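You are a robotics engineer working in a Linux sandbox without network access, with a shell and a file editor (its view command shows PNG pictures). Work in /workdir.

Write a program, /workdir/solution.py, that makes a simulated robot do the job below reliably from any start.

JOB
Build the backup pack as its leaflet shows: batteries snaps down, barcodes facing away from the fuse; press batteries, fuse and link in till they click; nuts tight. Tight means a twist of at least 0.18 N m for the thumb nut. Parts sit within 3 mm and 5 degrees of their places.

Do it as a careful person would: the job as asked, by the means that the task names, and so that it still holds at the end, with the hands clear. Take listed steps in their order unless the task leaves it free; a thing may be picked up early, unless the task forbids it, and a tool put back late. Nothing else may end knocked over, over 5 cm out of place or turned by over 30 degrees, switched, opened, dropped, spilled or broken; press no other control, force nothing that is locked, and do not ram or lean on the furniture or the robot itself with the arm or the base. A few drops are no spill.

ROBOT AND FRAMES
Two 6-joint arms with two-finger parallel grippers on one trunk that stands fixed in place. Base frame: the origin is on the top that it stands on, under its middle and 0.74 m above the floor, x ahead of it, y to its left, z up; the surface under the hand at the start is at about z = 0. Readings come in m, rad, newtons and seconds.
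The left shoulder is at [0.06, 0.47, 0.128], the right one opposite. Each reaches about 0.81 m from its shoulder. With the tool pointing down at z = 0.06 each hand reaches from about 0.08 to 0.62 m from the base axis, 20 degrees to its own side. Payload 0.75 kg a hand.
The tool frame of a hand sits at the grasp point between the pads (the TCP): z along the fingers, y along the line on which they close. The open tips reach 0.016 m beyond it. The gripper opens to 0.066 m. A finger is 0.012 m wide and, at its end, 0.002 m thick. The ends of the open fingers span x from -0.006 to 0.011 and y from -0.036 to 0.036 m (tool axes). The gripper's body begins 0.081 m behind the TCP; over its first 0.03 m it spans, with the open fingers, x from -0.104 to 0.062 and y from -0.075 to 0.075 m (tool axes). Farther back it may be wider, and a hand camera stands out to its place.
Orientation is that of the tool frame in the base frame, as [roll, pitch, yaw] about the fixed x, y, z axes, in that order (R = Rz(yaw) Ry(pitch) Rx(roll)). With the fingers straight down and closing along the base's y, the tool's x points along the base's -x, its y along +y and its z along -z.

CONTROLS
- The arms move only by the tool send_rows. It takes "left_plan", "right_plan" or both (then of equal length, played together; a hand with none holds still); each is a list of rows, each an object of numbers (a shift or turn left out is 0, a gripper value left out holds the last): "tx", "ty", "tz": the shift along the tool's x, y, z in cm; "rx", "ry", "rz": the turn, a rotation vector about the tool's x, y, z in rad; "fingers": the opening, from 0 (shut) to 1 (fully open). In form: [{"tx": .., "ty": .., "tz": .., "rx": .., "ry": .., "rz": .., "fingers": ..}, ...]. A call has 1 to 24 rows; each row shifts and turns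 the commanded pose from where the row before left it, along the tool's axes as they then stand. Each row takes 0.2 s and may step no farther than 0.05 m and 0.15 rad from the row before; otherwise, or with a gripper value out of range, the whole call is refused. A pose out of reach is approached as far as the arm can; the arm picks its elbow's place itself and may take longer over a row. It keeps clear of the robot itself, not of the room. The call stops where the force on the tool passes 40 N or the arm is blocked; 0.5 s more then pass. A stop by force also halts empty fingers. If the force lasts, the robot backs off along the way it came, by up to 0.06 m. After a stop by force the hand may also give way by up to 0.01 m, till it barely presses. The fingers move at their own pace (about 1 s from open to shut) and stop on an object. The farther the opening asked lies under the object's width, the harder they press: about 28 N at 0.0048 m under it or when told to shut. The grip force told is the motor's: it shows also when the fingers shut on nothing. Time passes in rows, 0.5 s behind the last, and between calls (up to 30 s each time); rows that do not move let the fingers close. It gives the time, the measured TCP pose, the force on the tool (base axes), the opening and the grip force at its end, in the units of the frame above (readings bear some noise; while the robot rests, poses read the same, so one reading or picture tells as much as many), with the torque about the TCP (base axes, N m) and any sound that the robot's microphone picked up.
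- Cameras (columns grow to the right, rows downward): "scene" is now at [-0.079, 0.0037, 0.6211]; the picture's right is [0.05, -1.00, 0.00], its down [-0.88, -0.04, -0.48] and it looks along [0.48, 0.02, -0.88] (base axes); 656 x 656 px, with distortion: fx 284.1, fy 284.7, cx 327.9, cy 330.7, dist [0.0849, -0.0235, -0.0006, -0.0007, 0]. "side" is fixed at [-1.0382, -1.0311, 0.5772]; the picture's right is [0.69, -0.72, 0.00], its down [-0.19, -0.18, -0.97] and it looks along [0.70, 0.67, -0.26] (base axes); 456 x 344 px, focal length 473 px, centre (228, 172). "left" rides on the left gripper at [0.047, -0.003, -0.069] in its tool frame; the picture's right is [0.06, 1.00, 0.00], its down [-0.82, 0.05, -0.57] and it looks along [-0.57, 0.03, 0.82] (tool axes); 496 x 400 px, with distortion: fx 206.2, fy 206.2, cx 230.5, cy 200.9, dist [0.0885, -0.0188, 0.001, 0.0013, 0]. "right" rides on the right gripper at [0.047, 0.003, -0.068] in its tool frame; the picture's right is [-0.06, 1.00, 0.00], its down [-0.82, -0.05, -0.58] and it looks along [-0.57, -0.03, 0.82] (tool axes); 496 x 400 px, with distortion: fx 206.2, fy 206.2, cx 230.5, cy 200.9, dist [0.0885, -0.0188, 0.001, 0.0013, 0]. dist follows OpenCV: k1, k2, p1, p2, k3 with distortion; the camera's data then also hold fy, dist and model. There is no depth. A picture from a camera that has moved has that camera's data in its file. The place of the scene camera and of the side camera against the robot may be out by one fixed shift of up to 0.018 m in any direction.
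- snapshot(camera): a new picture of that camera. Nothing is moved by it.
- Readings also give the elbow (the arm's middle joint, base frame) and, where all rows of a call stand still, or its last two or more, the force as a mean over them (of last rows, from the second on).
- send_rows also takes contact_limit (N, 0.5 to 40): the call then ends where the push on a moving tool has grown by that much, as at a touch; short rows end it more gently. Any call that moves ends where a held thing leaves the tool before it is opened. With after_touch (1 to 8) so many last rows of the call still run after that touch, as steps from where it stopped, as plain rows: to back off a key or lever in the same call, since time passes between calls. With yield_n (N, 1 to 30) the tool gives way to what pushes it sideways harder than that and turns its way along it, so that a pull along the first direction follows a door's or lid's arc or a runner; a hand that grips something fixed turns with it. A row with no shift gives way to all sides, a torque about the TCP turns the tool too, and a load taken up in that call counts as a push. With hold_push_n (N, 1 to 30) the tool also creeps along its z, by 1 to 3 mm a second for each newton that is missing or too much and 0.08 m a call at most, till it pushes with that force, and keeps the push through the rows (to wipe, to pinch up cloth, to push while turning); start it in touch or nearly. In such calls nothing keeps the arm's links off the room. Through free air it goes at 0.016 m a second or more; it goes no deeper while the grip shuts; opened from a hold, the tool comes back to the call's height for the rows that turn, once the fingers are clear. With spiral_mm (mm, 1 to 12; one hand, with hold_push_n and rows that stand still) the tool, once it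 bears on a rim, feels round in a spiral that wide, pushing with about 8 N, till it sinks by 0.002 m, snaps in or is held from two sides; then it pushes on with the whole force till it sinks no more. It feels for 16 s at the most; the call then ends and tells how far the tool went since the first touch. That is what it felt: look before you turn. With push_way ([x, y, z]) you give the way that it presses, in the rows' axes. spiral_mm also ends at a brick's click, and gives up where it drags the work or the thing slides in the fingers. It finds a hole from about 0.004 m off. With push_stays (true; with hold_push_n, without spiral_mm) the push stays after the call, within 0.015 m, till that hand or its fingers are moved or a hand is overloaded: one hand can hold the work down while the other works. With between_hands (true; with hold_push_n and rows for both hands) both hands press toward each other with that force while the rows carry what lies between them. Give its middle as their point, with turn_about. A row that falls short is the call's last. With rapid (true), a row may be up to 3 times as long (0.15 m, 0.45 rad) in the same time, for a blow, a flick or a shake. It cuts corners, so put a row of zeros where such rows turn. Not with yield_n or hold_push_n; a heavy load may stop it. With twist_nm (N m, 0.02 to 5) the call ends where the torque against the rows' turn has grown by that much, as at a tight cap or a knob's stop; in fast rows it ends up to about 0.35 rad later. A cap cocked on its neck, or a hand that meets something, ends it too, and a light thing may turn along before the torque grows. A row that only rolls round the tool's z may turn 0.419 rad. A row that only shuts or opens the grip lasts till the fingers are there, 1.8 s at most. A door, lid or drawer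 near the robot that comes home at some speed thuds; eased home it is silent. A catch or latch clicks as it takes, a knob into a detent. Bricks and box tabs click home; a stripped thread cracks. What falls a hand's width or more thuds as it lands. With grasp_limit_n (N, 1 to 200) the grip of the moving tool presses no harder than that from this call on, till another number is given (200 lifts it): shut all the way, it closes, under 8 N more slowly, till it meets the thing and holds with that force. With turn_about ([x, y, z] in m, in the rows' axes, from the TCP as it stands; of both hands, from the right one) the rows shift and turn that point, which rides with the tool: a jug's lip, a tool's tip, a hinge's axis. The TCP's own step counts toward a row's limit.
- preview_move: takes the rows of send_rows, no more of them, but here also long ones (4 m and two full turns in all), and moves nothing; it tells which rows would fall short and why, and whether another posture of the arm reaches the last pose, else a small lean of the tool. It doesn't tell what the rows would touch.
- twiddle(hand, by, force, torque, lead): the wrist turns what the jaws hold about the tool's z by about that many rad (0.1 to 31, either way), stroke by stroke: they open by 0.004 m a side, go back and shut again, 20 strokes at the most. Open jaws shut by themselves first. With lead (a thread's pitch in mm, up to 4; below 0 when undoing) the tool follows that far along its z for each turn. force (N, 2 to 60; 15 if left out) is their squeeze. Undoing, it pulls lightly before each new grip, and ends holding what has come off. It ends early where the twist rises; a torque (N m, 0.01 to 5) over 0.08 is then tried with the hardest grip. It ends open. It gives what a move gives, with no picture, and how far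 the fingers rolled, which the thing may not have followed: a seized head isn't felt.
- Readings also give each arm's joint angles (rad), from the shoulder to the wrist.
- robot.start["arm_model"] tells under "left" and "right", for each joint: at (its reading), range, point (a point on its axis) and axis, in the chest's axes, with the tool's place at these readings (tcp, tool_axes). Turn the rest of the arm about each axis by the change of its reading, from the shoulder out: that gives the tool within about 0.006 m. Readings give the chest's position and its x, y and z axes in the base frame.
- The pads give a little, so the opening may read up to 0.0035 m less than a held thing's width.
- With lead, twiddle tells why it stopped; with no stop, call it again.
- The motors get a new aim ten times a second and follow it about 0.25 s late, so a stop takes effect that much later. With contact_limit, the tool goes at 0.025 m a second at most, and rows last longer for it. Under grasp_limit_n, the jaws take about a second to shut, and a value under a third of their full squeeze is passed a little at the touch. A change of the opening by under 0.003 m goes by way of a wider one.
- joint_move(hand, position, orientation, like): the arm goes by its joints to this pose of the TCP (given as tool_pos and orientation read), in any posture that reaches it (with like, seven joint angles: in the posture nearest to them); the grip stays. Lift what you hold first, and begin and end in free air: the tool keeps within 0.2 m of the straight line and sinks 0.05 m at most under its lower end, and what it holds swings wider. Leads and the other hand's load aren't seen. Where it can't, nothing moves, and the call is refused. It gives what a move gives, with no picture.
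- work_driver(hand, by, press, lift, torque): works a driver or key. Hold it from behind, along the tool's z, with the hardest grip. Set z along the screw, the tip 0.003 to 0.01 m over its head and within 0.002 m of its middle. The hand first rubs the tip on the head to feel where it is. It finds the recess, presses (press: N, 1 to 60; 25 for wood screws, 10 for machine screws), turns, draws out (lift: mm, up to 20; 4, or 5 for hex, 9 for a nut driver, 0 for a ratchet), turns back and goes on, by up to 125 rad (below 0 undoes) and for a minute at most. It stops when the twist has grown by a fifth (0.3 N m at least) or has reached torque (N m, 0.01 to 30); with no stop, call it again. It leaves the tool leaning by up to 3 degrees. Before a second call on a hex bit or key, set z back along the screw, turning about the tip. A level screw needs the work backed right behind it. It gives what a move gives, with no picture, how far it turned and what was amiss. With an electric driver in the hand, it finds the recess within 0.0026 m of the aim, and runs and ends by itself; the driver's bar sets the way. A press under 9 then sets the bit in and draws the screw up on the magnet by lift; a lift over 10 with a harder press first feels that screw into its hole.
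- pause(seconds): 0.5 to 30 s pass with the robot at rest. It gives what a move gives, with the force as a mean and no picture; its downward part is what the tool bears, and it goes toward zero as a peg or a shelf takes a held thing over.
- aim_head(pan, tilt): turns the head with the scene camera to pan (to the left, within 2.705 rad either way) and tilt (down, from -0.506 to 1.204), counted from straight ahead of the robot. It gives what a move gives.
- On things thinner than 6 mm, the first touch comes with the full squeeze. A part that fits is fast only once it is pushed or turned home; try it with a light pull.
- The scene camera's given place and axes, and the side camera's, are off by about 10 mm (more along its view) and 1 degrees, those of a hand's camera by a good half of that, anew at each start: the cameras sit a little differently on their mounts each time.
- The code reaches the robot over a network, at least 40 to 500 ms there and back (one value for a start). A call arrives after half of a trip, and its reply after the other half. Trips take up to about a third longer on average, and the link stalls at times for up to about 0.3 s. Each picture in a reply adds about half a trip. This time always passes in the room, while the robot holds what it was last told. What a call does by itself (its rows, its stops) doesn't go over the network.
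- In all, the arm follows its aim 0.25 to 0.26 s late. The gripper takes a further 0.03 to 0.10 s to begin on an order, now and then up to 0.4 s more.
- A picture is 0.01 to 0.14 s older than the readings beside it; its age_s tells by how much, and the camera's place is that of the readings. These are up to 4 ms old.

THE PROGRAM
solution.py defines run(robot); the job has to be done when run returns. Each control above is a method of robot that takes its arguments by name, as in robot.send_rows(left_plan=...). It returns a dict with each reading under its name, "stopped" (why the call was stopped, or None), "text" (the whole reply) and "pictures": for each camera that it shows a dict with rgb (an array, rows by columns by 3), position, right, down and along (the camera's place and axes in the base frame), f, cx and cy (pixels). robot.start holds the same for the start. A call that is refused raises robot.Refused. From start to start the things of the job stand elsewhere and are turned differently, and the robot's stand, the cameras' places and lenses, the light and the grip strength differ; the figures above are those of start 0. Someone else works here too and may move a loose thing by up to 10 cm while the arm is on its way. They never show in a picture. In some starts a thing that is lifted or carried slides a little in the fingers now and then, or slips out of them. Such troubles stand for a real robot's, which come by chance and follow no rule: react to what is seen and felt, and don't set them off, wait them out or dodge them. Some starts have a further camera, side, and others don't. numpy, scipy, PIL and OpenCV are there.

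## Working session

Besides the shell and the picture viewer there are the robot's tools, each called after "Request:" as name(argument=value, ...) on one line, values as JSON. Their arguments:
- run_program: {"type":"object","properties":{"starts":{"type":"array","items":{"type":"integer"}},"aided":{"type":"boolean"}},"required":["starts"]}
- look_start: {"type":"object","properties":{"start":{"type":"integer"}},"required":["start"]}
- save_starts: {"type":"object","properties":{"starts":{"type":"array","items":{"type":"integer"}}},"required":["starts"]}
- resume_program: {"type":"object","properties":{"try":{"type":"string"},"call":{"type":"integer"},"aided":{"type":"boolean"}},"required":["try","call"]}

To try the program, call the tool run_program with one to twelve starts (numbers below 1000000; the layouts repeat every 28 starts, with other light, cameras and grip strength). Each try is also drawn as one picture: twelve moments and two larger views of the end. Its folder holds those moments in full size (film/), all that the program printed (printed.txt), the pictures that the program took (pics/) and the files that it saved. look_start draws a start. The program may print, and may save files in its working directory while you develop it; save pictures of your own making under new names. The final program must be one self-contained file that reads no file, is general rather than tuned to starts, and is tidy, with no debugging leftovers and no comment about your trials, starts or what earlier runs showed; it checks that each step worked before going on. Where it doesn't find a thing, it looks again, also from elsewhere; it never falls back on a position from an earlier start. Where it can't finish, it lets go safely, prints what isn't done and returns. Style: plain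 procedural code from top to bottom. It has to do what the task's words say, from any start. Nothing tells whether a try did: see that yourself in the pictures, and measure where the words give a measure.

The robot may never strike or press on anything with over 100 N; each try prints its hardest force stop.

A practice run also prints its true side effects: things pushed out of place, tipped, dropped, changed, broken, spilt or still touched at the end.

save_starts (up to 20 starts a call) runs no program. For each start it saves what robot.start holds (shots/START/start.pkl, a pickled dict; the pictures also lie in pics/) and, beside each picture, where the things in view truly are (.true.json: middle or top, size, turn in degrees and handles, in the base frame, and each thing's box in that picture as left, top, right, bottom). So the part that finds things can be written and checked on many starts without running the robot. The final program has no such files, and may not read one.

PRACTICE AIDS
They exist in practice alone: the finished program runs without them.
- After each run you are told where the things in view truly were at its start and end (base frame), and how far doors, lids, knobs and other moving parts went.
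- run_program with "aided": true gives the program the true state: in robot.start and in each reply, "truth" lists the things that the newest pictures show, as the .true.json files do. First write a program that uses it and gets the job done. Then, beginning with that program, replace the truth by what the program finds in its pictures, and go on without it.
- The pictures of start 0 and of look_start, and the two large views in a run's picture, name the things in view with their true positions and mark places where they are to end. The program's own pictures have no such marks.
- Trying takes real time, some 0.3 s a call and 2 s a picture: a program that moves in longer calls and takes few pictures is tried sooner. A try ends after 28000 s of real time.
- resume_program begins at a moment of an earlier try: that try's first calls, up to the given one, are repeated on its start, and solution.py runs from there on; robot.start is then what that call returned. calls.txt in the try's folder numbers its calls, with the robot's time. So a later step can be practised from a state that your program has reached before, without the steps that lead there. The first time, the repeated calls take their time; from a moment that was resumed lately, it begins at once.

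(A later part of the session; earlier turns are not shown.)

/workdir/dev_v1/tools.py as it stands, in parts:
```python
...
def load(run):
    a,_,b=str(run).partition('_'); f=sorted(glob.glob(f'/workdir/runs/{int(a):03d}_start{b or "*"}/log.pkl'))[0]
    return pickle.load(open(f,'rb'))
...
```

```bash
cd /workdir; cat src/g_look.py src/h_handle.py src/i_job.py
```

```text
# ---------------------------------------------------------------- looking

# The spot between the pads that holds a part, in the tool's axes.
PADS = at(3, 0, 8)


def upright(x, y, yaw, z=0.0):
    return pose((x, y, z), (0, 0, yaw))


def solids_of(world, stand, but=None):
    """A stand with the parts that are on it."""
    return STANDS[stand] + [s for part in world['parts'] if part['on'] == stand and part is not but
                            for s in placed(part['at'], PARTS[part['kind']])]


def scene_view(robot):
    return view_of(robot.snapshot(camera='scene')['pictures']['scene'])


def find_stand(view, world, stand, around, radius=0.13):
    """A stand's pose from the scene camera, or None."""
    T, share, count = search(view, inv(view['camera']) @ around, solids_of(world, stand),
                             spread(30, 30, 15, 0.7, 0.7, 10), radius=radius, yaws=range(-42, 43, 7), tries=6)
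    if share < 0.35:
        return None
    eye, found = view['camera'][:3, 3], view['camera'] @ T
    spot = eye + (found[:3, 3] - eye) * eye[2] / (eye[2] - found[2, 3])
    return upright(spot[0], spot[1], yaw_of(found))


def hand_view(arm):
    hand = arm['hand']
    view = view_of(arm['robot'].snapshot(camera=hand)['pictures'][hand], arm['width'])
    if 'mount' in arm:
        hide_fingers(view, arm['mount'])
    return view


def camera_pose(arm):
    return tool(arm) @ arm['mount']


def calibrate(arm):
    """Finds how the hand's camera sits on its mount."""
    arm.pop('mount', None)
    views = []
    for width in (0.025, FULL_OPENING):
        grip(arm, width)
        views.append(hand_view(arm))
    mount, share = fit_mount(views, inv(arm['read']) @ views[-1]['camera'])
    arm['mount'] = mount
    log('calibrate', share)
    return share


def held_solids(arm):
    """What the hand holds, in its camera's axes."""
    if arm['held'] is None:
        return []
    solids = placed(inv(arm['mount']) @ arm['held']['at'], PARTS[arm['held']['kind']])
    return [dict(solid, colour='clutter') for solid in solids]


def error_key(arm, world, stand, T):
    """The readings' error is kept for each stand and each way in which the hand faces it."""
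    return stand, int(np.round(yaw_of(inv(world[stand]) @ T) / (np.pi / 2))) % 4


def sight_stand(arm, view, world, stand):
    """Puts the arm's reading right from its picture of a stand. Returns whether the stand was seen."""
    pivot = world[stand].copy()
    pivot[:3, 3] = tool(arm)[:3, 3]
    guess = inv(camera_pose(arm)) @ pivot
    solids, others = placed(inv(pivot) @ world[stand], solids_of(world, stand)), held_solids(arm)
    key = error_key(arm, world, stand, tool(arm))
    T, share, count = guess, 0.0, 0
    if stand in arm['errors']:
        T, share, count = fit_near(view, guess, solids, spread(2, 2, 1.2, 0.7, 0.7, 0.7), others)
    if share < 0.7:
        found = search(view, guess, solids, spread(15, 15, 8, 3, 3, 4), others, 0.04)
        if found[1] > share + 0.05:
            T, share, count = found
    log('sight', stand, share, count, gap(guess, T) / spread(1, 1, 1, 1, 1, 1), view=view, T=T @ inv(pivot) @ world[stand], solids=solids_of(world, stand), others=others, parts=[(p['kind'], p['at']) for p in world['parts'] if p['on'] == stand])
    if share < 0.45 or count < 35:
        return False
    true = pivot @ inv(T) @ inv(arm['mount'])
    arm['shift'] = true[:3, 3] - arm['read'][:3, 3]
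    arm['skew'] = true[:3, :3] @ arm['read'][:3, :3].T
    arm['errors'][key] = arm['errors'][stand] = arm['shift'], arm['skew']
    return True


def sight_part(arm, view, world, part, sigma=spread(2, 2, 0.3, 1, 1, 3)):
    """A part's pose on its stand as the hand's picture shows it, and the share of its outline that fits."""
    stand = inv(camera_pose(arm)) @ world[part['on']]
    others = placed(stand, solids_of(world, part['on'], but=part)) + held_solids(arm)
    T, share, count = fit_near(view, stand @ part['at'], PARTS[part['kind']], sigma, others)
    log('part', part['kind'], share, count, gap(stand @ part['at'], T) / spread(1, 1, 1, 1, 1, 1), view=view, T=T, solids=PARTS[part['kind']], others=others)
    return inv(stand) @ T, share if count >= 10 else 0.0


def sight_held(arm, view):
    """Finds how the part sits between the pads. Returns the share of its outline that fits."""
    part = arm['held']
    solids = placed(inv(PADS) @ part['at'], PARTS[part['kind']])
    before = inv(arm['mount']) @ PADS
    sigma = spread(1, 0.4, 1, 0.5, 2, 0.7)
    T, share, count = fit_near(view, before, solids, sigma)
    if share < 0.6:
        for slide in (3, 6, 10):
            for tip in (0, 8, -8):
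                found = fit(view, before @ at(z=slide) @ about(1, tip * DEG), solids, 1.5 * sigma)
                if found[1] > share + 0.1:
                    T, share, count = found
    log('held', part['kind'], share, count, gap(before, T) / spread(1, 1, 1, 1, 1, 1), view=view, T=T, solids=solids, parts=[(part['kind'], inv(PADS) @ part['at'])])
    if share > 0.4:
        part['at'] = arm['mount'] @ T @ inv(PADS) @ part['at']
    return share


def label_tint(arm, view, battery):
    """How teal the label's place on a battery's near side is, against the side's lower part.

    The barcode's label is black on white and comes out near 0; the other side comes out near 1.
    """
    T = inv(camera_pose(arm)) @ battery
    side = np.sign(inv(T)[1, 3])
    tints = []
    for low, high in ((31, 37), (19, 25)):
        x, z = np.meshgrid(np.linspace(-7, 7, 15), np.linspace(low, high, 5))
        pixels = project(view, carry(T, np.c_[x.ravel(), np.full(x.size, side * 8.45), z.ravel()] * MM))
        pixels = pixels[in_sight(view, pixels)]
        if len(pixels) < 25:
            return None
        red, green, blue = sample(view['rgb'], pixels).mean(0)
        tints.append(1 - 2 * red / (green + blue))
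    log('tints', np.array(tints))
    return tints[0] / tints[1] if tints[1] > 0.08 else None

# ---------------------------------------------------------------- picking and placing

# The tool's axes in a thing's frame: fingers down, closing along x, the camera on the robot's side.
DOWN = np.array([[0, -1, 0, 0], [-1, 0, 0, 0], [0, 0, -1, 0], [0, 0, 0, 1.0]])
FINGERTIPS = at(3, 0, 16)
HEIGHTS = {'battery': BATTERY_HEIGHT, 'plate': 23, 'nut': 15, 'fuse': 34, 'link': 37}
CLEAR_HEIGHT = 0.105


def hand_at(x, y, z, yaw=0.0, lean=0.0):
    """The tool's pose with the fingertips at a place (mm); it leans away from its camera's side."""
    return at(x, y, z, yaw) @ DOWN @ about(1, lean * DEG) @ inv(FINGERTIPS)


def lowest(arm, T):
    """How high the lowest point of the fingers and their load is, with the tool at T."""
    return min((T @ FINGERTIPS)[2, 3], (T @ arm['held']['at'])[2, 3] if arm['held'] else 1)


def travel(arm, world, stand, goal, width=None):
    """Takes the tool up, across and down to a pose near a stand."""
    here = tool(arm)
    if not arm['aim known']:
        move(arm, raised(here, max(CLEAR_HEIGHT - lowest(arm, here), 0.02)), stride=0.02)
        regain_aim(arm)
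    before = arm['shift'], arm['skew']
    start = as_read(arm, raised(tool(arm), max(CLEAR_HEIGHT - lowest(arm, tool(arm)), 0)))
    known = arm['errors']
    arm['shift'], arm['skew'] = known.get(error_key(arm, world, stand, goal), known.get(stand, (np.zeros(3), before[1])))
    start[:3, 3] += arm['shift']
    start[:3, :3] = arm['skew'] @ start[:3, :3]
    goals = [start, raised(goal, max(CLEAR_HEIGHT - lowest(arm, goal), 0))]
    for k, T in enumerate(goals):
        wrist = wrist_of(arm['hand'], as_read(arm, T))
        top = np.sqrt(max(EASY_REACH ** 2 - wrist[0] ** 2 - wrist[1] ** 2, 0))
        floor = (tool(arm), goal)[k][2, 3] - T[2, 3]
        goals[k] = raised(T, max(min(top - wrist[2], 0), floor))
    if not move(arm, *goals, goal, width=width):
        raise Trouble(f"the {arm['hand']} hand can't get to the {stand}")


def look(arm, world, stand):
    view = hand_view(arm)
    if not sight_stand(arm, view, world, stand):
        raise Trouble(f'the {stand} is not in sight')
    return view


def off_by(arm, goal):
    """How far the tool is from a pose, sideways, with its tilt counted in."""
    return np.linalg.norm((tool(arm) - goal)[:2, 3]) + 0.1 * np.linalg.norm(gap(goal, tool(arm))[3:])


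def pick(arm, world, part, grasp, width, opening):
    """Takes a part from its stand. The grasp is the tool's pose in the part's frame."""
    stand = part['on']
    above = HEIGHTS[part['kind']] * MM - (grasp @ FINGERTIPS)[2, 3]
    goal = world[stand] @ part['at'] @ grasp
    first = error_key(arm, world, stand, goal) not in arm['errors']
    travel(arm, world, stand, raised(goal, above + (0.035 if first else 0.018)), opening * MM)
    for _ in range(3):
        view = look(arm, world, stand)
        seen, share = sight_part(arm, view, world, part)
        if share < 0.35:
            raise Trouble(f"the {part['kind']} is not where it was")
        goal = world[stand] @ seen @ grasp
        if off_by(arm, goal) < 0.006 and not first:
            break
        first = False
        move(arm, raised(goal, above + 0.018), stride=0.015)
    settle(arm, raised(goal, above + 0.003), (opening - width) / 2 * MM - 0.0015)
    move(arm, goal, stride=0.008, push=0)
    log('at grasp', gap(goal, tool(arm)) / spread(1, 1, 1, 1, 1, 1), arm['force'])
    grip(arm, 0)
    log('gripped', arm['width'] * 1000, gap(goal, tool(arm)) / spread(1, 1, 1, 1, 1, 1), arm['force'])
    if not -3.5 < arm['width'] / MM - width < 2:
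        raise Trouble(f"the fingers did not close on the {part['kind']}")
    miss = gap(goal @ PADS, tool(arm) @ PADS) * [1, 0, 1, 0, 1, 0]
    part.update(on='hand', at=PADS @ inv(pose(miss[:3], miss[3:])) @ inv(grasp @ PADS), width=arm['width'])
    arm['held'] = part
    move(arm, raised(tool(arm), 0.022), stride=0.008, push=0)


def line_up(arm, world, seat, rim, within):
    """Brings the held part to just above where it first meets its seat on the base."""
    part = arm['held']
    goal = world['base'] @ seat @ inv(part['at'])
    first = error_key(arm, world, 'base', goal) not in arm['errors']
    travel(arm, world, 'base', raised(goal, rim + (0.03 if first else 0.014)))
    for _ in range(4):
        if abs(arm['width'] - part['width']) > 0.003:
            raise Trouble(f"the {part['kind']} has slipped out of the fingers")
        view = hand_view(arm)
        sight_held(arm, view)
        if not sight_stand(arm, view, world, 'base'):
            raise Trouble('the base is not in sight')
        goal = world['base'] @ seat @ inv(part['at'])
        if off_by(arm, goal) < 0.005 and not first:
            break
        first = False
        move(arm, raised(goal, rim + 0.012), stride=0.015)
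    settle(arm, raised(goal, rim + 0.0025), within, stride=0.005)
    return goal


def let_go(arm, part, seat, opening):
    """Opens the fingers on a part that stands on the base, and draws them up clear of it."""
    move(arm, tool(arm), push=0)
    grip(arm, opening * MM)
    arm['held'] = None
    part.update(on='base', at=seat)
    move(arm, raised(tool(arm), 0.035), stride=0.012, push=0)


def height_over(arm, goal):
    return (tool(arm) - goal)[2, 3]


def enter(arm, world, seat, rim, depth):
    """Gets the held part over its rim, `depth` deep at least. Returns the tool's pose at the seat."""
    part = arm['held']
    for attempt in range(6):
        goal = line_up(arm, world, seat, rim, 0.0011)
        move(arm, raised(goal, rim - depth - 0.0035), stride=0.003, push=0.1)
        log('entered', part['kind'], gap(world['base'] @ seat, tool(arm) @ part['at']) / spread(1, 1, 1, 1, 1, 1), arm['force'], truth_of(arm, world, part, seat))
        if height_over(arm, goal) > rim - depth and part['kind'] != 'nut':
            send(arm, [{}] * 3, hold_push_n=5, spiral_mm=5)
            lose_aim(arm)
            log('spiral', gap(world['base'] @ seat, tool(arm) @ part['at']) / spread(1, 1, 1, 1, 1, 1), arm['force'])
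        if height_over(arm, goal) <= rim - depth and np.linalg.norm((tool(arm) - goal)[:2, 3]) < 0.0035:
            return goal
        move(arm, raised(tool(arm), rim + 0.008 - height_over(arm, goal)), stride=0.008, push=0)
    raise Trouble(f"the {part['kind']} does not go into its place")


def plug_in(arm, world, seat, rim, opening):
    """Puts the held part into its socket and presses it till it clicks."""
    part = arm['held']
    arm['heard'] = ''
    goal = enter(arm, world, seat, rim, 0.003)
    for force in (13, 19, 25):
        move(arm, raised(tool(arm), -height_over(arm, goal)), stride=0.004, push=force)
        log('pressed', force, gap(world['base'] @ seat, tool(arm) @ part['at']) / spread(1, 1, 1, 1, 1, 1), arm['force'], arm['heard'])
        if arm['heard']:
            break
    v = hand_view(arm); sight_held(arm, v); sight_stand(arm, v, world, 'base')
    log('SEATED', part['kind'], seat[:2, 3] * 1000, gap(world['base'] @ seat, tool(arm) @ part['at']) / spread(1, 1, 1, 1, 1, 1))
    let_go(arm, part, seat, opening)

# ---------------------------------------------------------------- the job

ROUGH_PLACES = {'base': (0.16, 0.0), 'battery board': (0.16, 0.28), 'parts board': (0.16, -0.24)}
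RELAY = at(3, -55, DECK)
STROKE = 2.85
PITCH = 0.001


def park(arm):
    here = tool(arm)
    rest = upright(0.25, -0.33 * SIDE[arm['hand']], -90 * DEG) @ hand_at(0, 0, 150)
    height = max(here[2, 3], rest[2, 3])
    up = max(CLEAR_HEIGHT - lowest(arm, here), 0)
    wrist = wrist_of(arm['hand'], arm['read'])
    top = np.sqrt(max(EASY_REACH ** 2 - wrist[0] ** 2 - wrist[1] ** 2, 0))
    move(arm, raised(here, max(min(up, top - wrist[2]), 0)), raised(rest, height - rest[2, 3]), rest, stride=0.04)
    if not arm['aim known']:
        regain_aim(arm)


def near_shoulder(arm, world, part, limit):
    place = (world[part['on']] @ part['at'])[:3, 3]
    return np.hypot(*(place - shoulder(arm['hand']))[:2]) < limit


def get_ready(robot):
    world = dict(parts=[dict(kind=kind, on=stand, at=T) for stand in STOCK for kind, T in STOCK[stand]])
    view = view_of(robot.start['pictures']['scene'])
    for stand, (x, y) in ROUGH_PLACES.items():
        world[stand] = find_stand(view, world, stand, upright(x, y, -90 * DEG))
    arms = [new_arm(robot, hand) for hand in ('left', 'right')]
    for arm in arms:
        park(arm)
        calibrate(arm)
    return world, arms


def read_barcodes(arm, world, row):
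    """Finds which way round the batteries of a row stand."""
    goal = world['battery board'] @ row[1]['at'] @ hand_at(0, 0, 85)
    travel(arm, world, 'battery board', goal, 0.04)
    view = look(arm, world, 'battery board')
    if off_by(arm, goal) > 0.008:
        move(arm, raised(goal, -0.01))
        view = look(arm, world, 'battery board')
    for part in row:
        seen, share = sight_part(arm, view, world, part)
        tint = label_tint(arm, view, world['battery board'] @ seen)
        log('tint', tint)
        if tint < 0.33:
            part['at'] = part['at'] @ at(yaw=180)


def fit_battery(arm, world, part, socket):
    turned = part['at'][0, 0] < 0
    if near_shoulder(arm, world, part, 0.158):
        grasp, width, opening = hand_at(-4, 0, 34, -90, -25) if turned else hand_at(4, 0, 34, -90, 25), 16.9, 26
    else:
        grasp, width, opening = hand_at(0, 0, 30, 180 if turned else 0), 26.1, 38
    pick(arm, world, part, grasp, width, opening)
    plug_in(arm, world, at(*socket, DECK), 0.0117, width + 8)


def fit_batteries(arm, world):
    batteries = [part for part in world['parts'] if part['kind'] == 'battery']
    for first in (0, 3):
        row = batteries[first:first + 3]
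        read_barcodes(arm, world, row)
        for k in (1, 0, 2):
            fit_battery(arm, world, row[k], SOCKETS[first + 2 - k])
            checkpoint('battery%d' % (first + k))
    park(arm)


def the(world, kind):
    return [part for part in world['parts'] if part['kind'] == kind]


def fit_plate(arm, world):
    plate, = the(world, 'plate')
    seat = at(0, STUDS[0][1], SHOULDER)
    pick(arm, world, plate, hand_at(0, 0, 9), 59.6, 66)
    checkpoint('plate picked')
    goal = enter(arm, world, seat, (STUD_TOP - SHOULDER) * MM, 0.005)
    move(arm, raised(tool(arm), -height_over(arm, goal)), stride=0.003, push=3)
    log('down', gap(world['base'] @ seat, tool(arm) @ plate['at']) / spread(1, 1, 1, 1, 1, 1), arm['force'])
    let_go(arm, plate, seat, 66)
    view = look(arm, world, 'base')
    plate['at'] = sight_part(arm, view, world, plate, spread(1, 1, 0.3, 0.3, 0.3, 1))[0]


def rolled(arm, T):
    """T, turned round its own z as the tool now is."""
    return T @ about(2, yaw_of(inv(T) @ tool(arm)))


def screw_down(arm, world, nut, seat):
    """Runs the held nut down its stud with a light grip, then tightens it with the full one."""
    side = SIDE[arm['hand']]
    axis = world['base'] @ seat @ hand_at(0, 0, 3.5) @ at(3)
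    height = height_over(arm, axis)
    turned, stops = 0.0, 0
    rest_at(arm, tool(arm))
    for _ in range(16):
        send(arm, [dict(fingers=0)], grasp_limit_n=200 if stops else 10)
        if arm['width'] < 0.022:
            raise Trouble('the nut is not between the fingers')
        begin = side * arm['joints'][5]
        if stops:
            free = roll_to(arm, begin + 0.9, 0.05, twist_nm=0.25)
        else:
            free = roll_to(arm, STROKE, 0.41, twist_nm=0.12)
        turned += side * arm['joints'][5] - begin
        log('stroke', free, turned, side * arm['joints'][5] - begin, (tool(arm) - axis)[:3, 3] * 1000, arm['width'] * 1000, arm['reply'][arm['hand'] + '_moment'], [(t['centre'],t['yaw']) for t in arm['reply'].get('truth',[]) if 'nut' in t['name'] and t['centre'][2]>0.05])
        stops = 0 if free else stops + 1
        send(arm, [dict(fingers=0.038 / FULL_OPENING)], grasp_limit_n=200)
        if stops == 3:
            break
        goal = raised(axis, max(height - PITCH * turned / (2 * np.pi), 0.001))
        if not arm['aim known']:
            move(arm, raised(rolled(arm, goal), 0.022), stride=0.01, push=0)
            regain_aim(arm)
            move(arm, raised(goal, 0.018), stride=0.01)
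            arm['held'] = None
            nut.update(on='base', at=seat)
            view = look(arm, world, 'base')
            sight_part(arm, view, world, nut, spread(1, 1, 4, 1, 1, 1))
            settle(arm, goal, 0.0015, stride=0.006)
        rest_at(arm, goal)
        if not stops:
            roll_to(arm, -STROKE, 0.41)
    arm['held'] = None
    nut.update(on='base', at=seat)
    move(arm, raised(tool(arm), 0.035), stride=0.012, push=0)
    view = look(arm, world, 'base')
    sight_part(arm, view, world, nut, spread(1, 1, 4, 1, 1, 1))


def fit_nut(arm, world, nut, stud, yaw):
    pick(arm, world, nut, hand_at(0, 0, 3.5, yaw) @ at(3), 27, 36)
    seat = at(*stud, SHOULDER + PLATE_THICK)
    enter(arm, world, seat @ at(yaw=-yaw), (STUD_TOP - SHOULDER - PLATE_THICK) * MM, 0.0025)
    screw_down(arm, world, nut, seat)


def relay_nut(arm, world, nut):
    pick(arm, world, nut, hand_at(0, 0, 4.5, 90, 12), 27, 36)
    goal = line_up(arm, world, RELAY @ at(yaw=-90), 0.012, 0.002)
    move(arm, goal, stride=0.004, push=2)
    let_go(arm, nut, RELAY, 34)


def fit_fuse(arm, world):
    fuse, = the(world, 'fuse')
    pick(arm, world, fuse, hand_at(0, 0, 18, 90, -25), 13.8, 26)
    plug_in(arm, world, at(*FUSE_SOCKET, DECK), 0.0098, 22)


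def fit_link(arm, world):
    link, = the(world, 'link')
    pick(arm, world, link, hand_at(0, 0, 19), 22, 36)
    plug_in(arm, world, at(*LINK_SOCKET, DECK), 0.0117, 30)
```

```bash
cd /workdir; cat dev/rec.py dev/ov.py dev/tools.py dev/rd.py dev/s2.py dev/x12.py dev/x8.py; ls runs | tail -40; ls runs/$(ls runs | tail -1)
```

```text
# ---- development only: record every call ----
import pickle as _pk, os as _os
np.set_printoptions(precision=2, suppress=True, linewidth=200)
_N = [0]
STATE = {}
def checkpoint(name):
    if 'world' in STATE:
        _pk.dump((STATE['world'], [{k: v for k, v in a.items() if k not in ('robot', 'reply')} for a in STATE['arms']]), open('state_%s.pkl' % name.replace(' ', '_'), 'wb'))
        log('CHECKPOINT', name)
def restore(robot, blob):
    import base64
    world, arms = _pk.loads(base64.b64decode(blob))
    for a in arms:
        a['robot'] = robot
        if a['hand'] + '_tool_pos' in robot.start: take_reading(a, robot.start)
    STATE.update(world=world, arms=arms)
    return world, arms
def log(*a, view=None, T=None, solids=None, others=(), parts=()):
    tag = ''
    if view is not None:
        _N[0] += 1; tag = '[%03d]' % _N[0]
        REC.note('view', n=_N[0], what=a, T=T, parts=parts, solids=_pk.dumps(solids), others=_pk.dumps(others), width=view['width'], hidden=np.packbits(view['hidden']))
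    print('%4d %6.1f' % (REC.n, REC.clock), tag, *[round(float(x), 3) if isinstance(x, (float, np.floating)) else x for x in a], file=REC.out, flush=True)
def truth_of(arm, world, part, seat):
    name = dict(battery='backup battery', plate='clamp plate', nut='thumb nut', fuse='fuse carrier', link='link plug')[part['kind']]
    c = [t for t in arm['reply'].get('truth', []) if t['name'] == name]
    if not c: return ''
    t = min(c, key=lambda t: np.linalg.norm(np.array(t['centre']) - arm['read'][:3, 3]))
    return 'TRUE %s yaw %s tilt %s foot %.1f' % (t['centre'], t['yaw'], t['tilt'], (t['foot_top_z'][0] - seat[2, 3]) * 1000)
class _Rec:
    def __init__(s, robot):
        s._r = robot; s.start = robot.start; s.Refused = robot.Refused; s.log = [('start', {}, s._pack(robot.start))]; s.n = 0; s.clock = 0
        s.out = open('log.txt', 'w')
    def _pack(s, r):
        r = dict(r); pics = {}
        for c, p in r.get('pictures', {}).items():
            p = dict(p); p['png'] = cv2.imencode('.jpg', p.pop('rgb'), [cv2.IMWRITE_JPEG_QUALITY, 97, cv2.IMWRITE_JPEG_SAMPLING_FACTOR, cv2.IMWRITE_JPEG_SAMPLING_FACTOR_444])[1]; pics[c] = p
        r['pictures'] = pics
        return r
    def note(s, kind, **kw):
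        s.log.append(('note', dict(kw, kind=kind), {}))
    def __getattr__(s, n):
        def f(**kw):
            r = getattr(s._r, n)(**kw); s.log.append((n, kw, s._pack(r))); s.n += 1; s.clock = r.get('clock', s.clock)
            extra = [l for l in r['text'].split('\n') if not l.startswith(('clock', 'left_', 'right_', 'chest', 'head pan', 'taken', 'left joints', 'right joints'))]
            if extra or r.get('stopped'): print('%4d %6.1f   >' % (s.n, s.clock), n, r.get('stopped'), extra, file=s.out, flush=True)
            return r
        return f
_run = run
REC = None
def run(robot):
    global REC
    REC = _Rec(robot)
    try:
        _run(REC)
    finally:
        _pk.dump(REC.log, open('log.pkl', 'wb'))
"""ov.py run n1 n2 ... : overlays into tmp/m.png"""
import sys,os; sys.path.insert(0,'/workdir/dev')
from tools import *
exec(src('a','b','c','d','e'))
def noted(run):
    L=load(run); out={}; pic=None
    for n,kw,r in L[1:]:
        if n=='snapshot': pic=list(r['pictures'].values())[0]
        if n=='note' and kw['kind']=='view': out[kw['n']]=(pic,kw)
    return out
def un(x): return pickle.loads(x) if isinstance(x,bytes) else x
def view_n(N,n):
    pic,kw=N[n]; v=view_of(unpack(pic),kw['width']); v['hidden']=np.unpackbits(kw['hidden'])[:v['hidden'].size].reshape(v['hidden'].shape)
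    return v,kw['T'],un(kw['solids']),un(kw['others'])
if __name__=='__main__':
    N=noted(sys.argv[1]); ims=[]; s=float(os.environ.get('S',1.3)); crop=eval(os.environ.get('CROP','None'))
    for a in sys.argv[2:]:
        items=[]
        for n,c in zip(a.split('+'),[(0,255,0),(255,0,255),(0,255,255),(255,255,0)]):
            v,T,so,ot=view_n(N,int(n))
            if T is not None and not os.environ.get('RAW'): items.append((T,outline(v,T,so,placed(inv(T),ot)),c))
        v['hidden'][:]=0
        ims.append(draw(globals(),v,items,s=s,rot=v['width'] is not None,crop=crop))
    mont(ims,'/workdir/tmp/m.png',int(os.environ.get('C',min(len(ims),2 if len(ims)==4 else 3))),sys.argv[2:])
import pickle,numpy as np,cv2,glob,sys
sys.path.insert(0,'/workdir/dev')
from mont import mont
from scipy.spatial.transform import Rotation as Rot
np.set_printoptions(precision=4,suppress=True,linewidth=200)
def load(run):
    a,_,b=str(run).partition('_'); f=sorted(glob.glob(f'/workdir/runs/{int(a):03d}_start{b or "*"}/log.pkl'))[0]
    return pickle.load(open(f,'rb'))
def unpack(p):
    p=dict(p); p['rgb']=cv2.imdecode(p.pop('png'),1); return p
def views(run):
    """(tag, hand, picture, last reading, note)"""
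    L=load(run); out=[]; last=L[0][2]; note={}
    for n,kw,r in L[1:]:
        if n=='note': note=kw
        elif n=='snapshot':
            c=kw['camera']; out.append((note.get('tag'),c,unpack(r['pictures'][c]),last,note))
        elif 'left_tool_pos' in r: last=r
    return out
def bgr(p,g=1.0):
    i=p['rgb'][:,:,::-1].copy()
    return (255*(i/255.)**g).astype(np.uint8)
def src(*names):
    return '\n'.join(open(f).read() for n in names for f in sorted(glob.glob(f'/workdir/src/{n}*.py')))
def draw(G,view,items,s=2,gam=0.7,rot=True,crop=None):
    """items: (T, marks, colour)"""
    i=np.clip(view['rgb'][:,:,::-1]*0.5,0,1)**gam*255
    i[view['hidden']>0]*=[1,0.8,0.8]
    i=cv2.resize(i.astype(np.uint8),None,fx=s,fy=s,interpolation=cv2.INTER_CUBIC)
    for T,m,c in items:
        if len(m['points'])==0: continue
        px=G['project'](view,G['carry'](T,m['points']))
        for u,v in (px+0.5)*s-0.5: cv2.circle(i,(int(round(u*8)),int(round(v*8))),6,c,-1,cv2.LINE_AA,3)
    if crop is not None: i=i[int(crop[1]*s):int(crop[3]*s),int(crop[0]*s):int(crop[2]*s)]
    return cv2.rotate(i,cv2.ROTATE_180) if rot else i
"""rd.py run first last [hand]: readings"""
import sys; sys.path.insert(0,'/workdir/dev')
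from tools import *
L=load(sys.argv[1]); k=0; h=(sys.argv[4:] or ['left'])[0]
for n,kw,r in L[1:]:
    if n=='note': continue
    k+=1
    if int(sys.argv[2])<=k<=int(sys.argv[3]) and h+'_tool_pos' in r: print(k,n,r['clock'],r[h+'_tool_pos'],r[h+'_orientation'],'w',r[h+'_grip_width'],r[h+'_grasp_force'],r[h+'_contact_force'], len(kw.get(h+'_plan',[])), r.get('heard') or '', (r.get('stopped') or '')[:90])
import sys,json,time; sys.path.insert(0,'/workdir/dev')
from ov import *
exec(src('f','g','h','i'))
def log(*a,**k): pass
_search=search; S=[]
def search(*a,**k):
    r=_search(*a,**k); S.append(r[1]); return r
for s in range(28):
    st=pickle.load(open(f'/workdir/shots/{s}/start.pkl','rb')); tr={t['name']:t for t in json.load(open(f'/workdir/shots/{s}/pics/000_scene.true.json'))['things']}
    world = dict(parts=[dict(kind=kind, on=stand, at=T) for stand in STOCK for kind, T in STOCK[stand]])
    view=view_of(st['pictures']['scene']); o=[]
    for (stand,(x,y)),name in zip(ROUGH_PLACES.items(),('backup pack base','battery board','clamp board')):
        T=find_stand(view,world,stand,upright(x,y,-90*DEG)); t=tr.get(name)
        o.append('%.2f'%S[-1]+(' None' if T is None else ' ?' if t is None else ' %4.0f %4.0f %4.1f'%(*((T[:2,3]-t['centre'][:2])*1000),yaw_of(T)/DEG-t['yaw'])))
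    print(s,' | '.join(o))

def survey(robot,world,arm):
    try:
        log('SURVEY',arm['hand'],arm['width'],[ (t['name'],t['centre'],t['yaw'],t['tilt']) for t in arm['reply'].get('truth',[]) if t.get('tilt',0)>3 and 'leaflet' not in t['name']])
        v=hand_view(arm); log('survey0',view=v)
        if arm['held'] and abs(arm['width']-arm['held']['width'])<0.003: return
        arm['held']=None
        here=tool(arm); stand=min(STANDS,key=lambda s:np.linalg.norm((world[s]-here)[:3,3]))
        move(arm,raised(here,0.03),push=0); regain_aim(arm); grip(arm,0.066)
        x,y,z=(inv(world[stand])@here)[:3,3]*1000
        for dx,dy,z,yaw in((0,-10,110,0),(30,-10,110,60),(-30,-10,110,-60)):
            try:
                travel(arm,world,stand,world[stand]@hand_at(x+dx,y+dy,z,yaw)); look(arm,world,stand)
            except Trouble as e: log('survey trouble',e)
        park(arm)
        robot.snapshot(camera='scene'); log('END',[ (t['name'],t['centre'],t['yaw'],t['tilt']) for t in robot.log[-1][2].get('truth',[]) if t.get('tilt',0)>3 and 'leaflet' not in t['name']])
    except Exception as e: log('survey failed',repr(e))

def run(robot):
    world,arms=get_ready(robot); STATE.update(world=world,arms=arms); L,R=arms
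    inner,outer=the(world,'nut')
    checkpoint('ready')
    try:
        arm=L; fit_batteries(L,world); checkpoint('batteries')
        arm=R; fit_plate(R,world); checkpoint('plate')
        relay_nut(R,world,outer); checkpoint('relay')
        fit_nut(R,world,inner,STUDS[0],90); park(R); checkpoint('nut1')
        arm=L; fit_nut(L,world,outer,STUDS[1],0); park(L); checkpoint('nut2')
        arm=R; fit_fuse(R,world); checkpoint('fuse')
        fit_link(R,world); checkpoint('link'); park(R)
        robot.snapshot(camera='scene'); print('ALL DONE')
    except Trouble as e:
        print('TROUBLE',robot.n,e); log('TROUBLE',e); checkpoint('trouble'); survey(robot,world,arm)

def run(robot):
    world,arms=restore(robot,BLOB); L,R=arms
    b=[p for p in the(world,'battery') if p['on']!='base'][0]
    fit_battery(L,world,b,SOCKETS[3]); park(L); checkpoint('batteries')
    fit_plate(R,world); checkpoint('plate')
003_start0
004_start0
005_start4
005_start5
006_start4
007_start4
007_start5
008_start4
009_start4
010_start4
011_start20
012_start4
013_start20
014_start4
015_start11
015_start4
016_start11
017_start11
018_start11
019_start11
020_start1
020_start12
020_start19
020_start2
020_start26
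020_start27
020_start5
020_start7
021_start0
022_start0
calls.txt
film
film.png
log.pkl
log.txt
pics
prev.pkl
printed.txt
solution.py
```

View /workdir/start0/pics/000_scene.png

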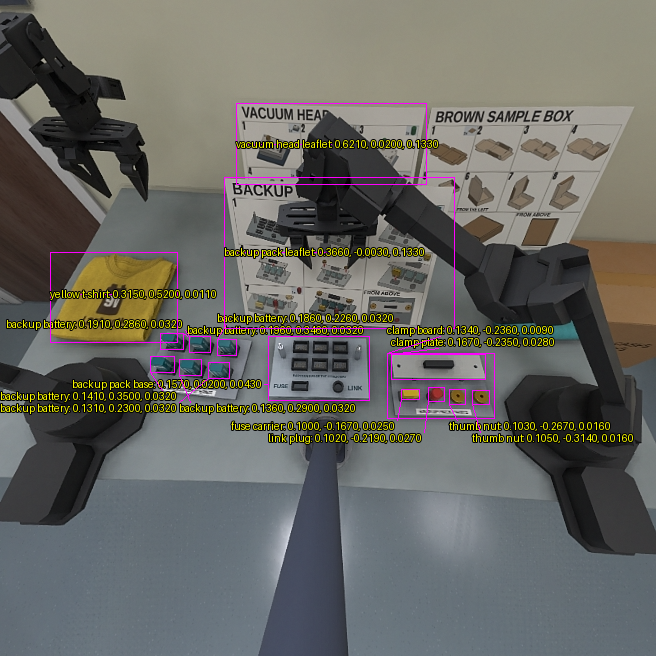

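```bash
cd /workdir; cat runs/020_start7/log.txt | cut -c1-200 | head -70; cat dev/x13.py dev/x14.py dev/p2.py; python3 - <<'E'
import json
d=json.load(open('shots/0/pics/000_scene.true.json'))
for t in d['things']: print({k:v for k,v in t.items() if k!='box'})
E
```

```text
   6    7.6  calibrate 0.986
  12   14.1  calibrate 0.989
  12   14.1  CHECKPOINT ready
  14   16.2 [001] sight battery board 0.8 370 [-7.95 12.92 -1.17 -0.65  1.04 -2.42]
  16   17.9 [002] sight battery board 0.784 378 [ 0.12 -0.17  0.11 -0.08 -0.07  0.03]
  16   17.9 [003] part battery 0.742 35 [-0.15 -0.24 -0.   -0.16 -0.14  0.15]
  16   17.9  tints [0.23 0.32]
  16   17.9  tint 0.718
  16   17.9 [004] part battery 0.969 40 [ 0.06 -0.04 -0.01 -0.05 -0.15  0.21]
  16   17.9  tints [0.01 0.43]
  16   17.9  tint 0.026
  16   17.9 [005] part battery 0.791 26 [ 0.06 -0.04 -0.01 -0.03  0.02  0.42]
  16   17.9  tints [0.23 0.31]
  16   17.9  tint 0.726
  18   20.1 [006] sight battery board 0.774 406 [-0.13 -0.21  0.11 -0.04 -0.09 -0.01]
  18   20.1 [007] part battery 0.917 59 [-0.13 -0.03 -0.01  0.07  0.22  0.13]
  19   21.8  settle [-0.8   0.11 -0.47 -0.07 -0.05 -0.11]
  20   23.1  at grasp [ 0.78 -0.21 -0.07  0.15  0.06  0.07] [ 0.6 -0.2  0.5]
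  21   24.1  gripped 25.4 [ 1.21  0.16  0.73 -0.02  0.12  0.07] [0.1 0.2 4.1]
  25   32.8 [008] held battery 0.843 53 [-0.01 -0.06 -0.02  0.07 -1.92 -0.02]
  25   32.8 [009] sight base 0.813 331 [-5.45 15.33 -1.51  0.2   0.35  0.14]
  27   34.5 [010] held battery 0.882 55 [ 0.13  0.02 -0.08  0.01  0.18 -0.03]
  27   34.5 [011] sight base 0.745 277 [ 0.16 -0.25  0.18  0.15  0.09 -0.02]
  28   36.1  settle [-0.05  0.19  1.55  0.02 -0.1   0.04]
  29   37.7  entered battery [-0.26 -0.62  6.64 -0.27  0.2  -0.04] [-1.3  2.1  5.2] TRUE [0.19, -0.016, 0.052] yaw -91.0 tilt 1 foot 5.0
  30   39.6   > send_rows None ['heard: snap']
  30   39.6  pressed 13 [ 0.06 -0.51 -0.16 -0.27  0.43 -0.03] [-0.5  2.2 14.4] snap
  31   39.6 [012] held battery 0.646 40 [ 0.07 -0.   -0.27 -0.    0.44  0.  ]
  31   39.6 [013] sight base 0.709 290 [ 0.15  0.09 -0.18  0.12  0.01 -0.03]
  31   39.6  SEATED battery [ 0. 41.] [-0.08 -0.35  0.27  0.05  0.41 -0.  ]
  34   43.4  CHECKPOINT battery1
  37   50.3 [014] sight battery board 0.752 343 [-0.35  0.94  0.07  0.17  0.14 -0.01]
  37   50.3 [015] part battery 0.951 44 [ 0.11 -0.03 -0.02 -0.04 -0.13  0.3 ]
  38   51.9  settle [ 0.41  0.1   0.79 -0.31  0.26  0.23]
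  39   53.5  at grasp [-0.47  0.46 -1.31 -0.01 -0.02 -0.46] [ 0.4 -0.5  1.8]
  40   54.5  gripped 25.2 [-0.17  0.44 -0.21 -0.24  0.04 -0.46] [ 0.1 -0.3  4.4]
  43   59.0 [016] held battery 0.915 43 [-0.28  0.02  0.03 -0.01 -1.1   0.07]
  43   59.0 [017] sight base 0.874 377 [-0.26  0.66 -0.12 -0.39 -0.23 -0.03]
  45   60.7 [018] held battery 0.939 45 [ 0.06 -0.07  0.11  0.09 -0.36  0.05]
  45   60.7 [019] sight base 0.857 366 [-0.   -0.06  0.09  0.03 -0.2  -0.11]
  46   62.3  settle [ 0.04 -0.24 -0.65  0.11  0.09 -0.19]
  47   64.1  entered battery [-0.17  0.25  6.35 -0.03  0.01  0.02] [-0.6  1.7  3.1] TRUE [0.192, 0.028, 0.052] yaw -91.0 tilt 1 foot 6.0
  48   66.0   > send_rows None ['heard: snap']
  48   66.0  pressed 13 [-0.26  0.15 -0.35 -0.14  0.12  0.07] [-0.1  1.1 14. ] snap
  49   66.0 [020] held battery 0.669 32 [0.07 0.   0.06 0.   0.14 0.05]
  49   66.0 [021] sight base 0.848 321 [-0.18 -0.39  0.05  0.1   0.11  0.02]
  49   66.0  SEATED battery [-44.  41.] [ 0.01  0.29 -0.45 -0.39  0.   -0.01]
  52   69.7  CHECKPOINT battery0
  54   73.3 [022] sight battery board 0.786 250 [ 1.22 -2.09 -0.1  -0.3  -0.27  0.06]
  54   73.3 [023] part battery 0.966 45 [ 0.02 -0.02 -0.02 -0.05 -0.14  0.11]
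  55   74.8  settle [-0.13 -0.33  0.88 -0.12  0.3  -0.07]
  56   76.2  at grasp [-0.37  0.39  0.48 -0.18  0.02 -0.01] [-0.2  0.   0.8]
  57   77.2  gripped 25.1 [-0.27  0.48  1.28 -0.12 -0.04 -0.01] [ 0.  -0.7  3.8]
  60   83.1 [024] held battery 0.883 41 [-0.35 -0.01  0.01  0.08 -1.31 -0.04]
  60   83.1 [025] sight base 0.855 366 [ 0.39  1.24 -0.09 -0.09  0.15  0.05]
  62   84.6 [026] held battery 0.909 42 [-0.03 -0.04  0.03  0.1  -0.23 -0.05]
  62   84.6 [027] sight base 0.847 368 [ 0.22 -0.29 -0.05 -0.13 -0.04  0.03]
  63   86.3  settle [-0.99  0.42  3.27  0.03 -0.09 -0.06]
  64   87.6  entered battery [-0.4   1.17  6.3   0.09 -0.03  0.06] [1.2 0.5 3.4] TRUE [0.191, -0.06, 0.052] yaw -91.0 tilt 2 foot 5.0
  65   89.6   > send_rows None ['heard: snap']
  65   89.6  pressed 13 [-0.28  0.88  0.01 -0.03  0.08  0.17] [-0.7  1.6 16.1] snap
  66   89.6 [028] held battery 0.688 32 [ 0.06 -0.03 -0.02  0.09  0.35 -0.06]
  66   89.6 [029] sight base 0.879 329 [-0.22 -0.07  0.19  0.05 -0.01  0.04]
  66   89.6  SEATED battery [44. 41.] [ 0.02  0.64 -0.16 -0.43  0.01  0.2 ]
  69   93.4  CHECKPOINT battery2
  71   97.2 [030] sight battery board 0.791 250 [-1.44  2.09 -0.3   0.3   0.27  0.01]
  71   97.2 [031] part battery 0.796 35 [-0.08 -0.21 -0.   -0.16 -0.11  0.28]
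  71   97.2  tints [0.23 0.35]
  71   97.2  tint 0.648
  71   97.2 [032] part battery 0.973 39 [ 0.03  0.05 -0.01 -0.04 -0.1   0.45]

def lay(arm,world,part,grasp,width,opening,spot,stand):
    pick(arm,world,part,grasp,width,opening)
    v=hand_view(arm); sight_held(arm,v)
    B=world[stand]
    travel(arm,world,stand,B@hand_at(spot[0],spot[1],70,spot[2]))
    move(arm,B@hand_at(spot[0],spot[1],45,spot[2],-48)); move(arm,B@hand_at(spot[0],spot[1],spot[3],spot[2],-48),push=0)
    grip(arm,0.06); arm['held']=None; part['on']='table'
    move(arm,B@hand_at(spot[0],spot[1],80,spot[2],0))
    for yaw,z,lean in((0,45,0),(90,45,0),(180,45,0),(-90,45,0),(45,90,0)):
        try:
            travel(arm,world,stand,B@hand_at(spot[0],spot[1],z,yaw,lean),0.066); v=hand_view(arm); sight_stand(arm,v,world,stand)
        except Trouble as e: log('trouble',e)
    log('TRUTH',[(t['name'],t['centre'],t['yaw'],t['tilt']) for t in arm['reply'].get('truth',[]) if t.get('tilt',0)>3 and 'leaflet' not in t['name']])

def run(robot):
    world,arms=get_ready(robot); STATE.update(world=world,arms=arms); L,R=arms
    inner,outer=the(world,'nut')
    lay(R,world,the(world,'link')[0],hand_at(0,0,22,-90,-20),22,36,(-60,-115,90,22),'parts board')
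    lay(R,world,the(world,'fuse')[0],hand_at(0,0,22,0,20),32,42,(-10,-115,0,22),'parts board')
    pick(R,world,inner,hand_at(0,0,3.5,90)@at(3),27,36); v=hand_view(R); sight_held(R,v)
    move(R,world['parts board']@hand_at(-160,-60,200,0))
    move(R,upright(0.2,-0.03,-90*DEG)@hand_at(0,0,200,90,-40))
    for y,z,lean in((0.09,150,-45),(0.07,130,-60)):
        move(L,upright(0.2,y,-90*DEG)@hand_at(0,0,z,-90,lean)); v=hand_view(L); log('side',view=v)
    robot.snapshot(camera='scene')

def run(robot):
    arms=[new_arm(robot,h) for h in('left','right')]
    for a in arms: park(a)
    rng=np.random.default_rng(1); out=[]
    for k in range(900):
        arm=arms[k%2]; hand=arm['hand']; s=-SIDE[hand]
        while True:
            if k%6<4:
                r=rng.uniform(0.09,0.22); a=rng.uniform(-2.0,0.1); x,y=0.06+r*np.cos(a),s*(0.47+r*np.sin(a))
            else:
                r=rng.uniform(0.05,0.17); a=rng.uniform(-0.5,1.8); x,y=r*np.cos(a),s*r*np.sin(a)
            lean=rng.choice([0,rng.uniform(-50,50)],p=[0.3,0.7])
            T=upright(x,y,0)@hand_at(0,0,rng.choice([rng.uniform(8,50),rng.uniform(50,150)],p=[0.7,0.3]),rng.uniform(-180,180),lean)
            q=inverse(hand,T)
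            if np.linalg.norm(wrist_of(hand,T))<0.59 and abs(q[5])<2.9 and 0.2<q[4]<2.15 and q[2]<3.05 and q[1]>-1.75 and abs(q[3])<2.9 and abs(q[0])<2.6: break
        path=joint_path(arm,[raised(T,0.05),T],0.2); n=len(path)
        if n>24: path=[path[int(i)] for i in np.linspace(0,n-1,24)]
        rows=[]; A=arm['aim']
        for qq in path:
            B=forward(hand,qq); g=gap(A,B); A=B
            rows.append(dict(zip(('tx','ty','tz','rx','ry','rz'),(g*[100,100,100,1,1,1]).tolist())))
        w=rng.choice([0.4,0.6,1.0]); rows[0]['fingers']=float(w)
        try: t=robot._r.preview_move(**{hand+'_plan':rows})['text']
        except robot.Refused as e: t='REFUSED '+str(e)
        out.append((hand,T,w,len(rows),t))
    _pk.dump(out,open('prev.pkl','wb'))
from tools import *
import re
from scipy.optimize import differential_evolution
exec(src('a','b','c','d','e','f'))
D=pickle.load(open('/workdir/runs/022_start0/prev.pkl','rb'))
T=np.array([d[1] for d in D]); side=np.array([SIDE[d[0]] for d in D]); ok=np.array(['every row' in d[4] for d in D])
short=np.array([0 if o else float((re.findall(r'short by ([\d.]+) m',d[4]) or [0])[0]) for o,d in zip(ok,D)])
near=np.arange(len(D))%6<4
def pts(P): return np.einsum('nij,kj->nki',T[:,:3,:3],P)+T[:,None,:3,3]
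def model(p,cx,cy,sel):
    # finger tips, rail ends, camera box, small camera, wrist
    P=np.array([[3,33,16],[3,-33,16],[0,75,-90],[0,-75,-90],[-80,0,-95],[47,0,-69],[0,0,-130],[0,0,-200],[0,45,-35],[0,-45,-35]])*MM
    r=np.array([p[0],p[0],p[1],p[1],p[2],p[3],p[4],p[5],p[6],p[6]])
    W=pts(P)[sel]; d=np.hypot(W[...,0]-cx,W[...,1]-cy[sel][:,None])-r
    return d
for name,sel,cx,cy in(('shoulder',near,0.06,-0.47*side),('pole',~near,0.0,0*side)):
    print(name,sel.sum(),ok[sel].mean())
    r=np.hypot(T[:,0,3]-cx,T[:,1,3]-cy); vert=T[:,2,2]<-0.9999
    for lo in np.arange(0.05,0.22,0.01):
        m=sel&(r>lo)&(r<=lo+0.01)
        if m.any(): print('  r %.2f'%lo,'vert %d/%d'%(ok[m&vert].sum(),(m&vert).sum()),'lean %d/%d'%(ok[m&~vert].sum(),(m&~vert).sum()),end=';')
    def loss(p):
        d=model(p,cx,cy,sel).min(1); return np.log1p(np.exp(-d*np.where(ok[sel],1,-1)/0.003)).mean()
    res=differential_evolution(loss,[(0,0.2)]*7,seed=0,tol=1e-3,maxiter=80); d=model(res.x,cx,cy,sel); dm=d.min(1)
    print('\n',res.x*1000,res.fun,'wrong',((dm>0)!=ok[sel]).sum(),'which',np.bincount(d.argmin(1)[np.abs(dm)<0.01],minlength=10))
    print(' bad but clear',np.sort(dm[~ok[sel]])[-8:]*1000,' ok but hit',np.sort(dm[ok[sel]])[:8]*1000)
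{'name': 'backup pack base', 'centre': [0.157, 0.02, 0.043], 'size': [0.21, 0.14, 0.085], 'yaw': -89.0, 'tilt': 0, 'foot_top_z': [0.0, 0.085]}
{'name': 'clamp plate', 'centre': [0.167, -0.235, 0.028], 'size': [0.192, 0.054, 0.023], 'yaw': -88.0, 'tilt': 0, 'foot_top_z': [0.016, 0.039]}
{'name': 'backup battery', 'centre': [0.196, 0.346, 0.032], 'size': [0.026, 0.017, 0.048], 'yaw': -94.0, 'tilt': 0, 'foot_top_z': [0.008, 0.057]}
{'name': 'backup battery', 'centre': [0.191, 0.286, 0.032], 'size': [0.026, 0.017, 0.048], 'yaw': 86.0, 'tilt': 0, 'foot_top_z': [0.008, 0.057]}
{'name': 'backup battery', 'centre': [0.186, 0.226, 0.032], 'size': [0.026, 0.017, 0.048], 'yaw': -94.0, 'tilt': 0, 'foot_top_z': [0.008, 0.057]}
{'name': 'backup battery', 'centre': [0.141, 0.35, 0.032], 'size': [0.026, 0.017, 0.048], 'yaw': 86.0, 'tilt': 0, 'foot_top_z': [0.008, 0.057]}
{'name': 'backup battery', 'centre': [0.136, 0.29, 0.032], 'size': [0.026, 0.017, 0.048], 'yaw': -94.0, 'tilt': 0, 'foot_top_z': [0.008, 0.057]}
{'name': 'backup battery', 'centre': [0.131, 0.23, 0.032], 'size': [0.026, 0.017, 0.048], 'yaw': -94.0, 'tilt': 0, 'foot_top_z': [0.008, 0.057]}
{'name': 'thumb nut', 'centre': [0.103, -0.267, 0.016], 'size': [0.027, 0.027, 0.015], 'yaw': 92.0, 'tilt': 0, 'foot_top_z': [0.008, 0.023]}
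{'name': 'thumb nut', 'centre': [0.105, -0.314, 0.016], 'size': [0.027, 0.027, 0.015], 'yaw': 92.0, 'tilt': 0, 'foot_top_z': [0.008, 0.023]}
{'name': 'fuse carrier', 'centre': [0.1, -0.167, 0.025], 'size': [0.032, 0.014, 0.034], 'yaw': -88.0, 'tilt': 0, 'foot_top_z': [0.008, 0.042]}
{'name': 'link plug', 'centre': [0.102, -0.219, 0.027], 'size': [0.022, 0.022, 0.037], 'yaw': 92.0, 'tilt': 0, 'foot_top_z': [0.008, 0.045]}
{'name': 'backup pack leaflet', 'centre': [0.366, -0.003, 0.133], 'size': [0.42, 0.193, 0.265], 'yaw': -91.0, 'tilt': 0, 'foot_top_z': [0.0, 0.265]}
{'name': 'yellow t-shirt', 'centre': [0.315, 0.52, 0.011], 'corners': [[0.206, 0.613, 0.014], [0.204, 0.421, 0.01], [0.428, 0.414, 0.009], [0.427, 0.62, 0.007]], 'top_z': 0.032, 'own_corners': [[0.435, 0.543, 0.013], [0.433, 0.478, 0.009], [0.347, 0.449, 0.009], [0.348, 0.592, 0.011]], 'lies_open': 0.27, 'neck': [0.44, 0.522, 0.008]}
{'name': 'vacuum head leaflet', 'centre': [0.621, 0.02, 0.133], 'size': [0.42, 0.193, 0.265], 'yaw': -90.0, 'tilt': 0, 'foot_top_z': [0.0, 0.265]}
{'name': 'clamp board', 'centre': [0.134, -0.236, 0.009], 'size': [0.2, 0.14, 0.017], 'yaw': -88.0, 'tilt': 0, 'foot_top_z': [0.0, 0.017]}
```

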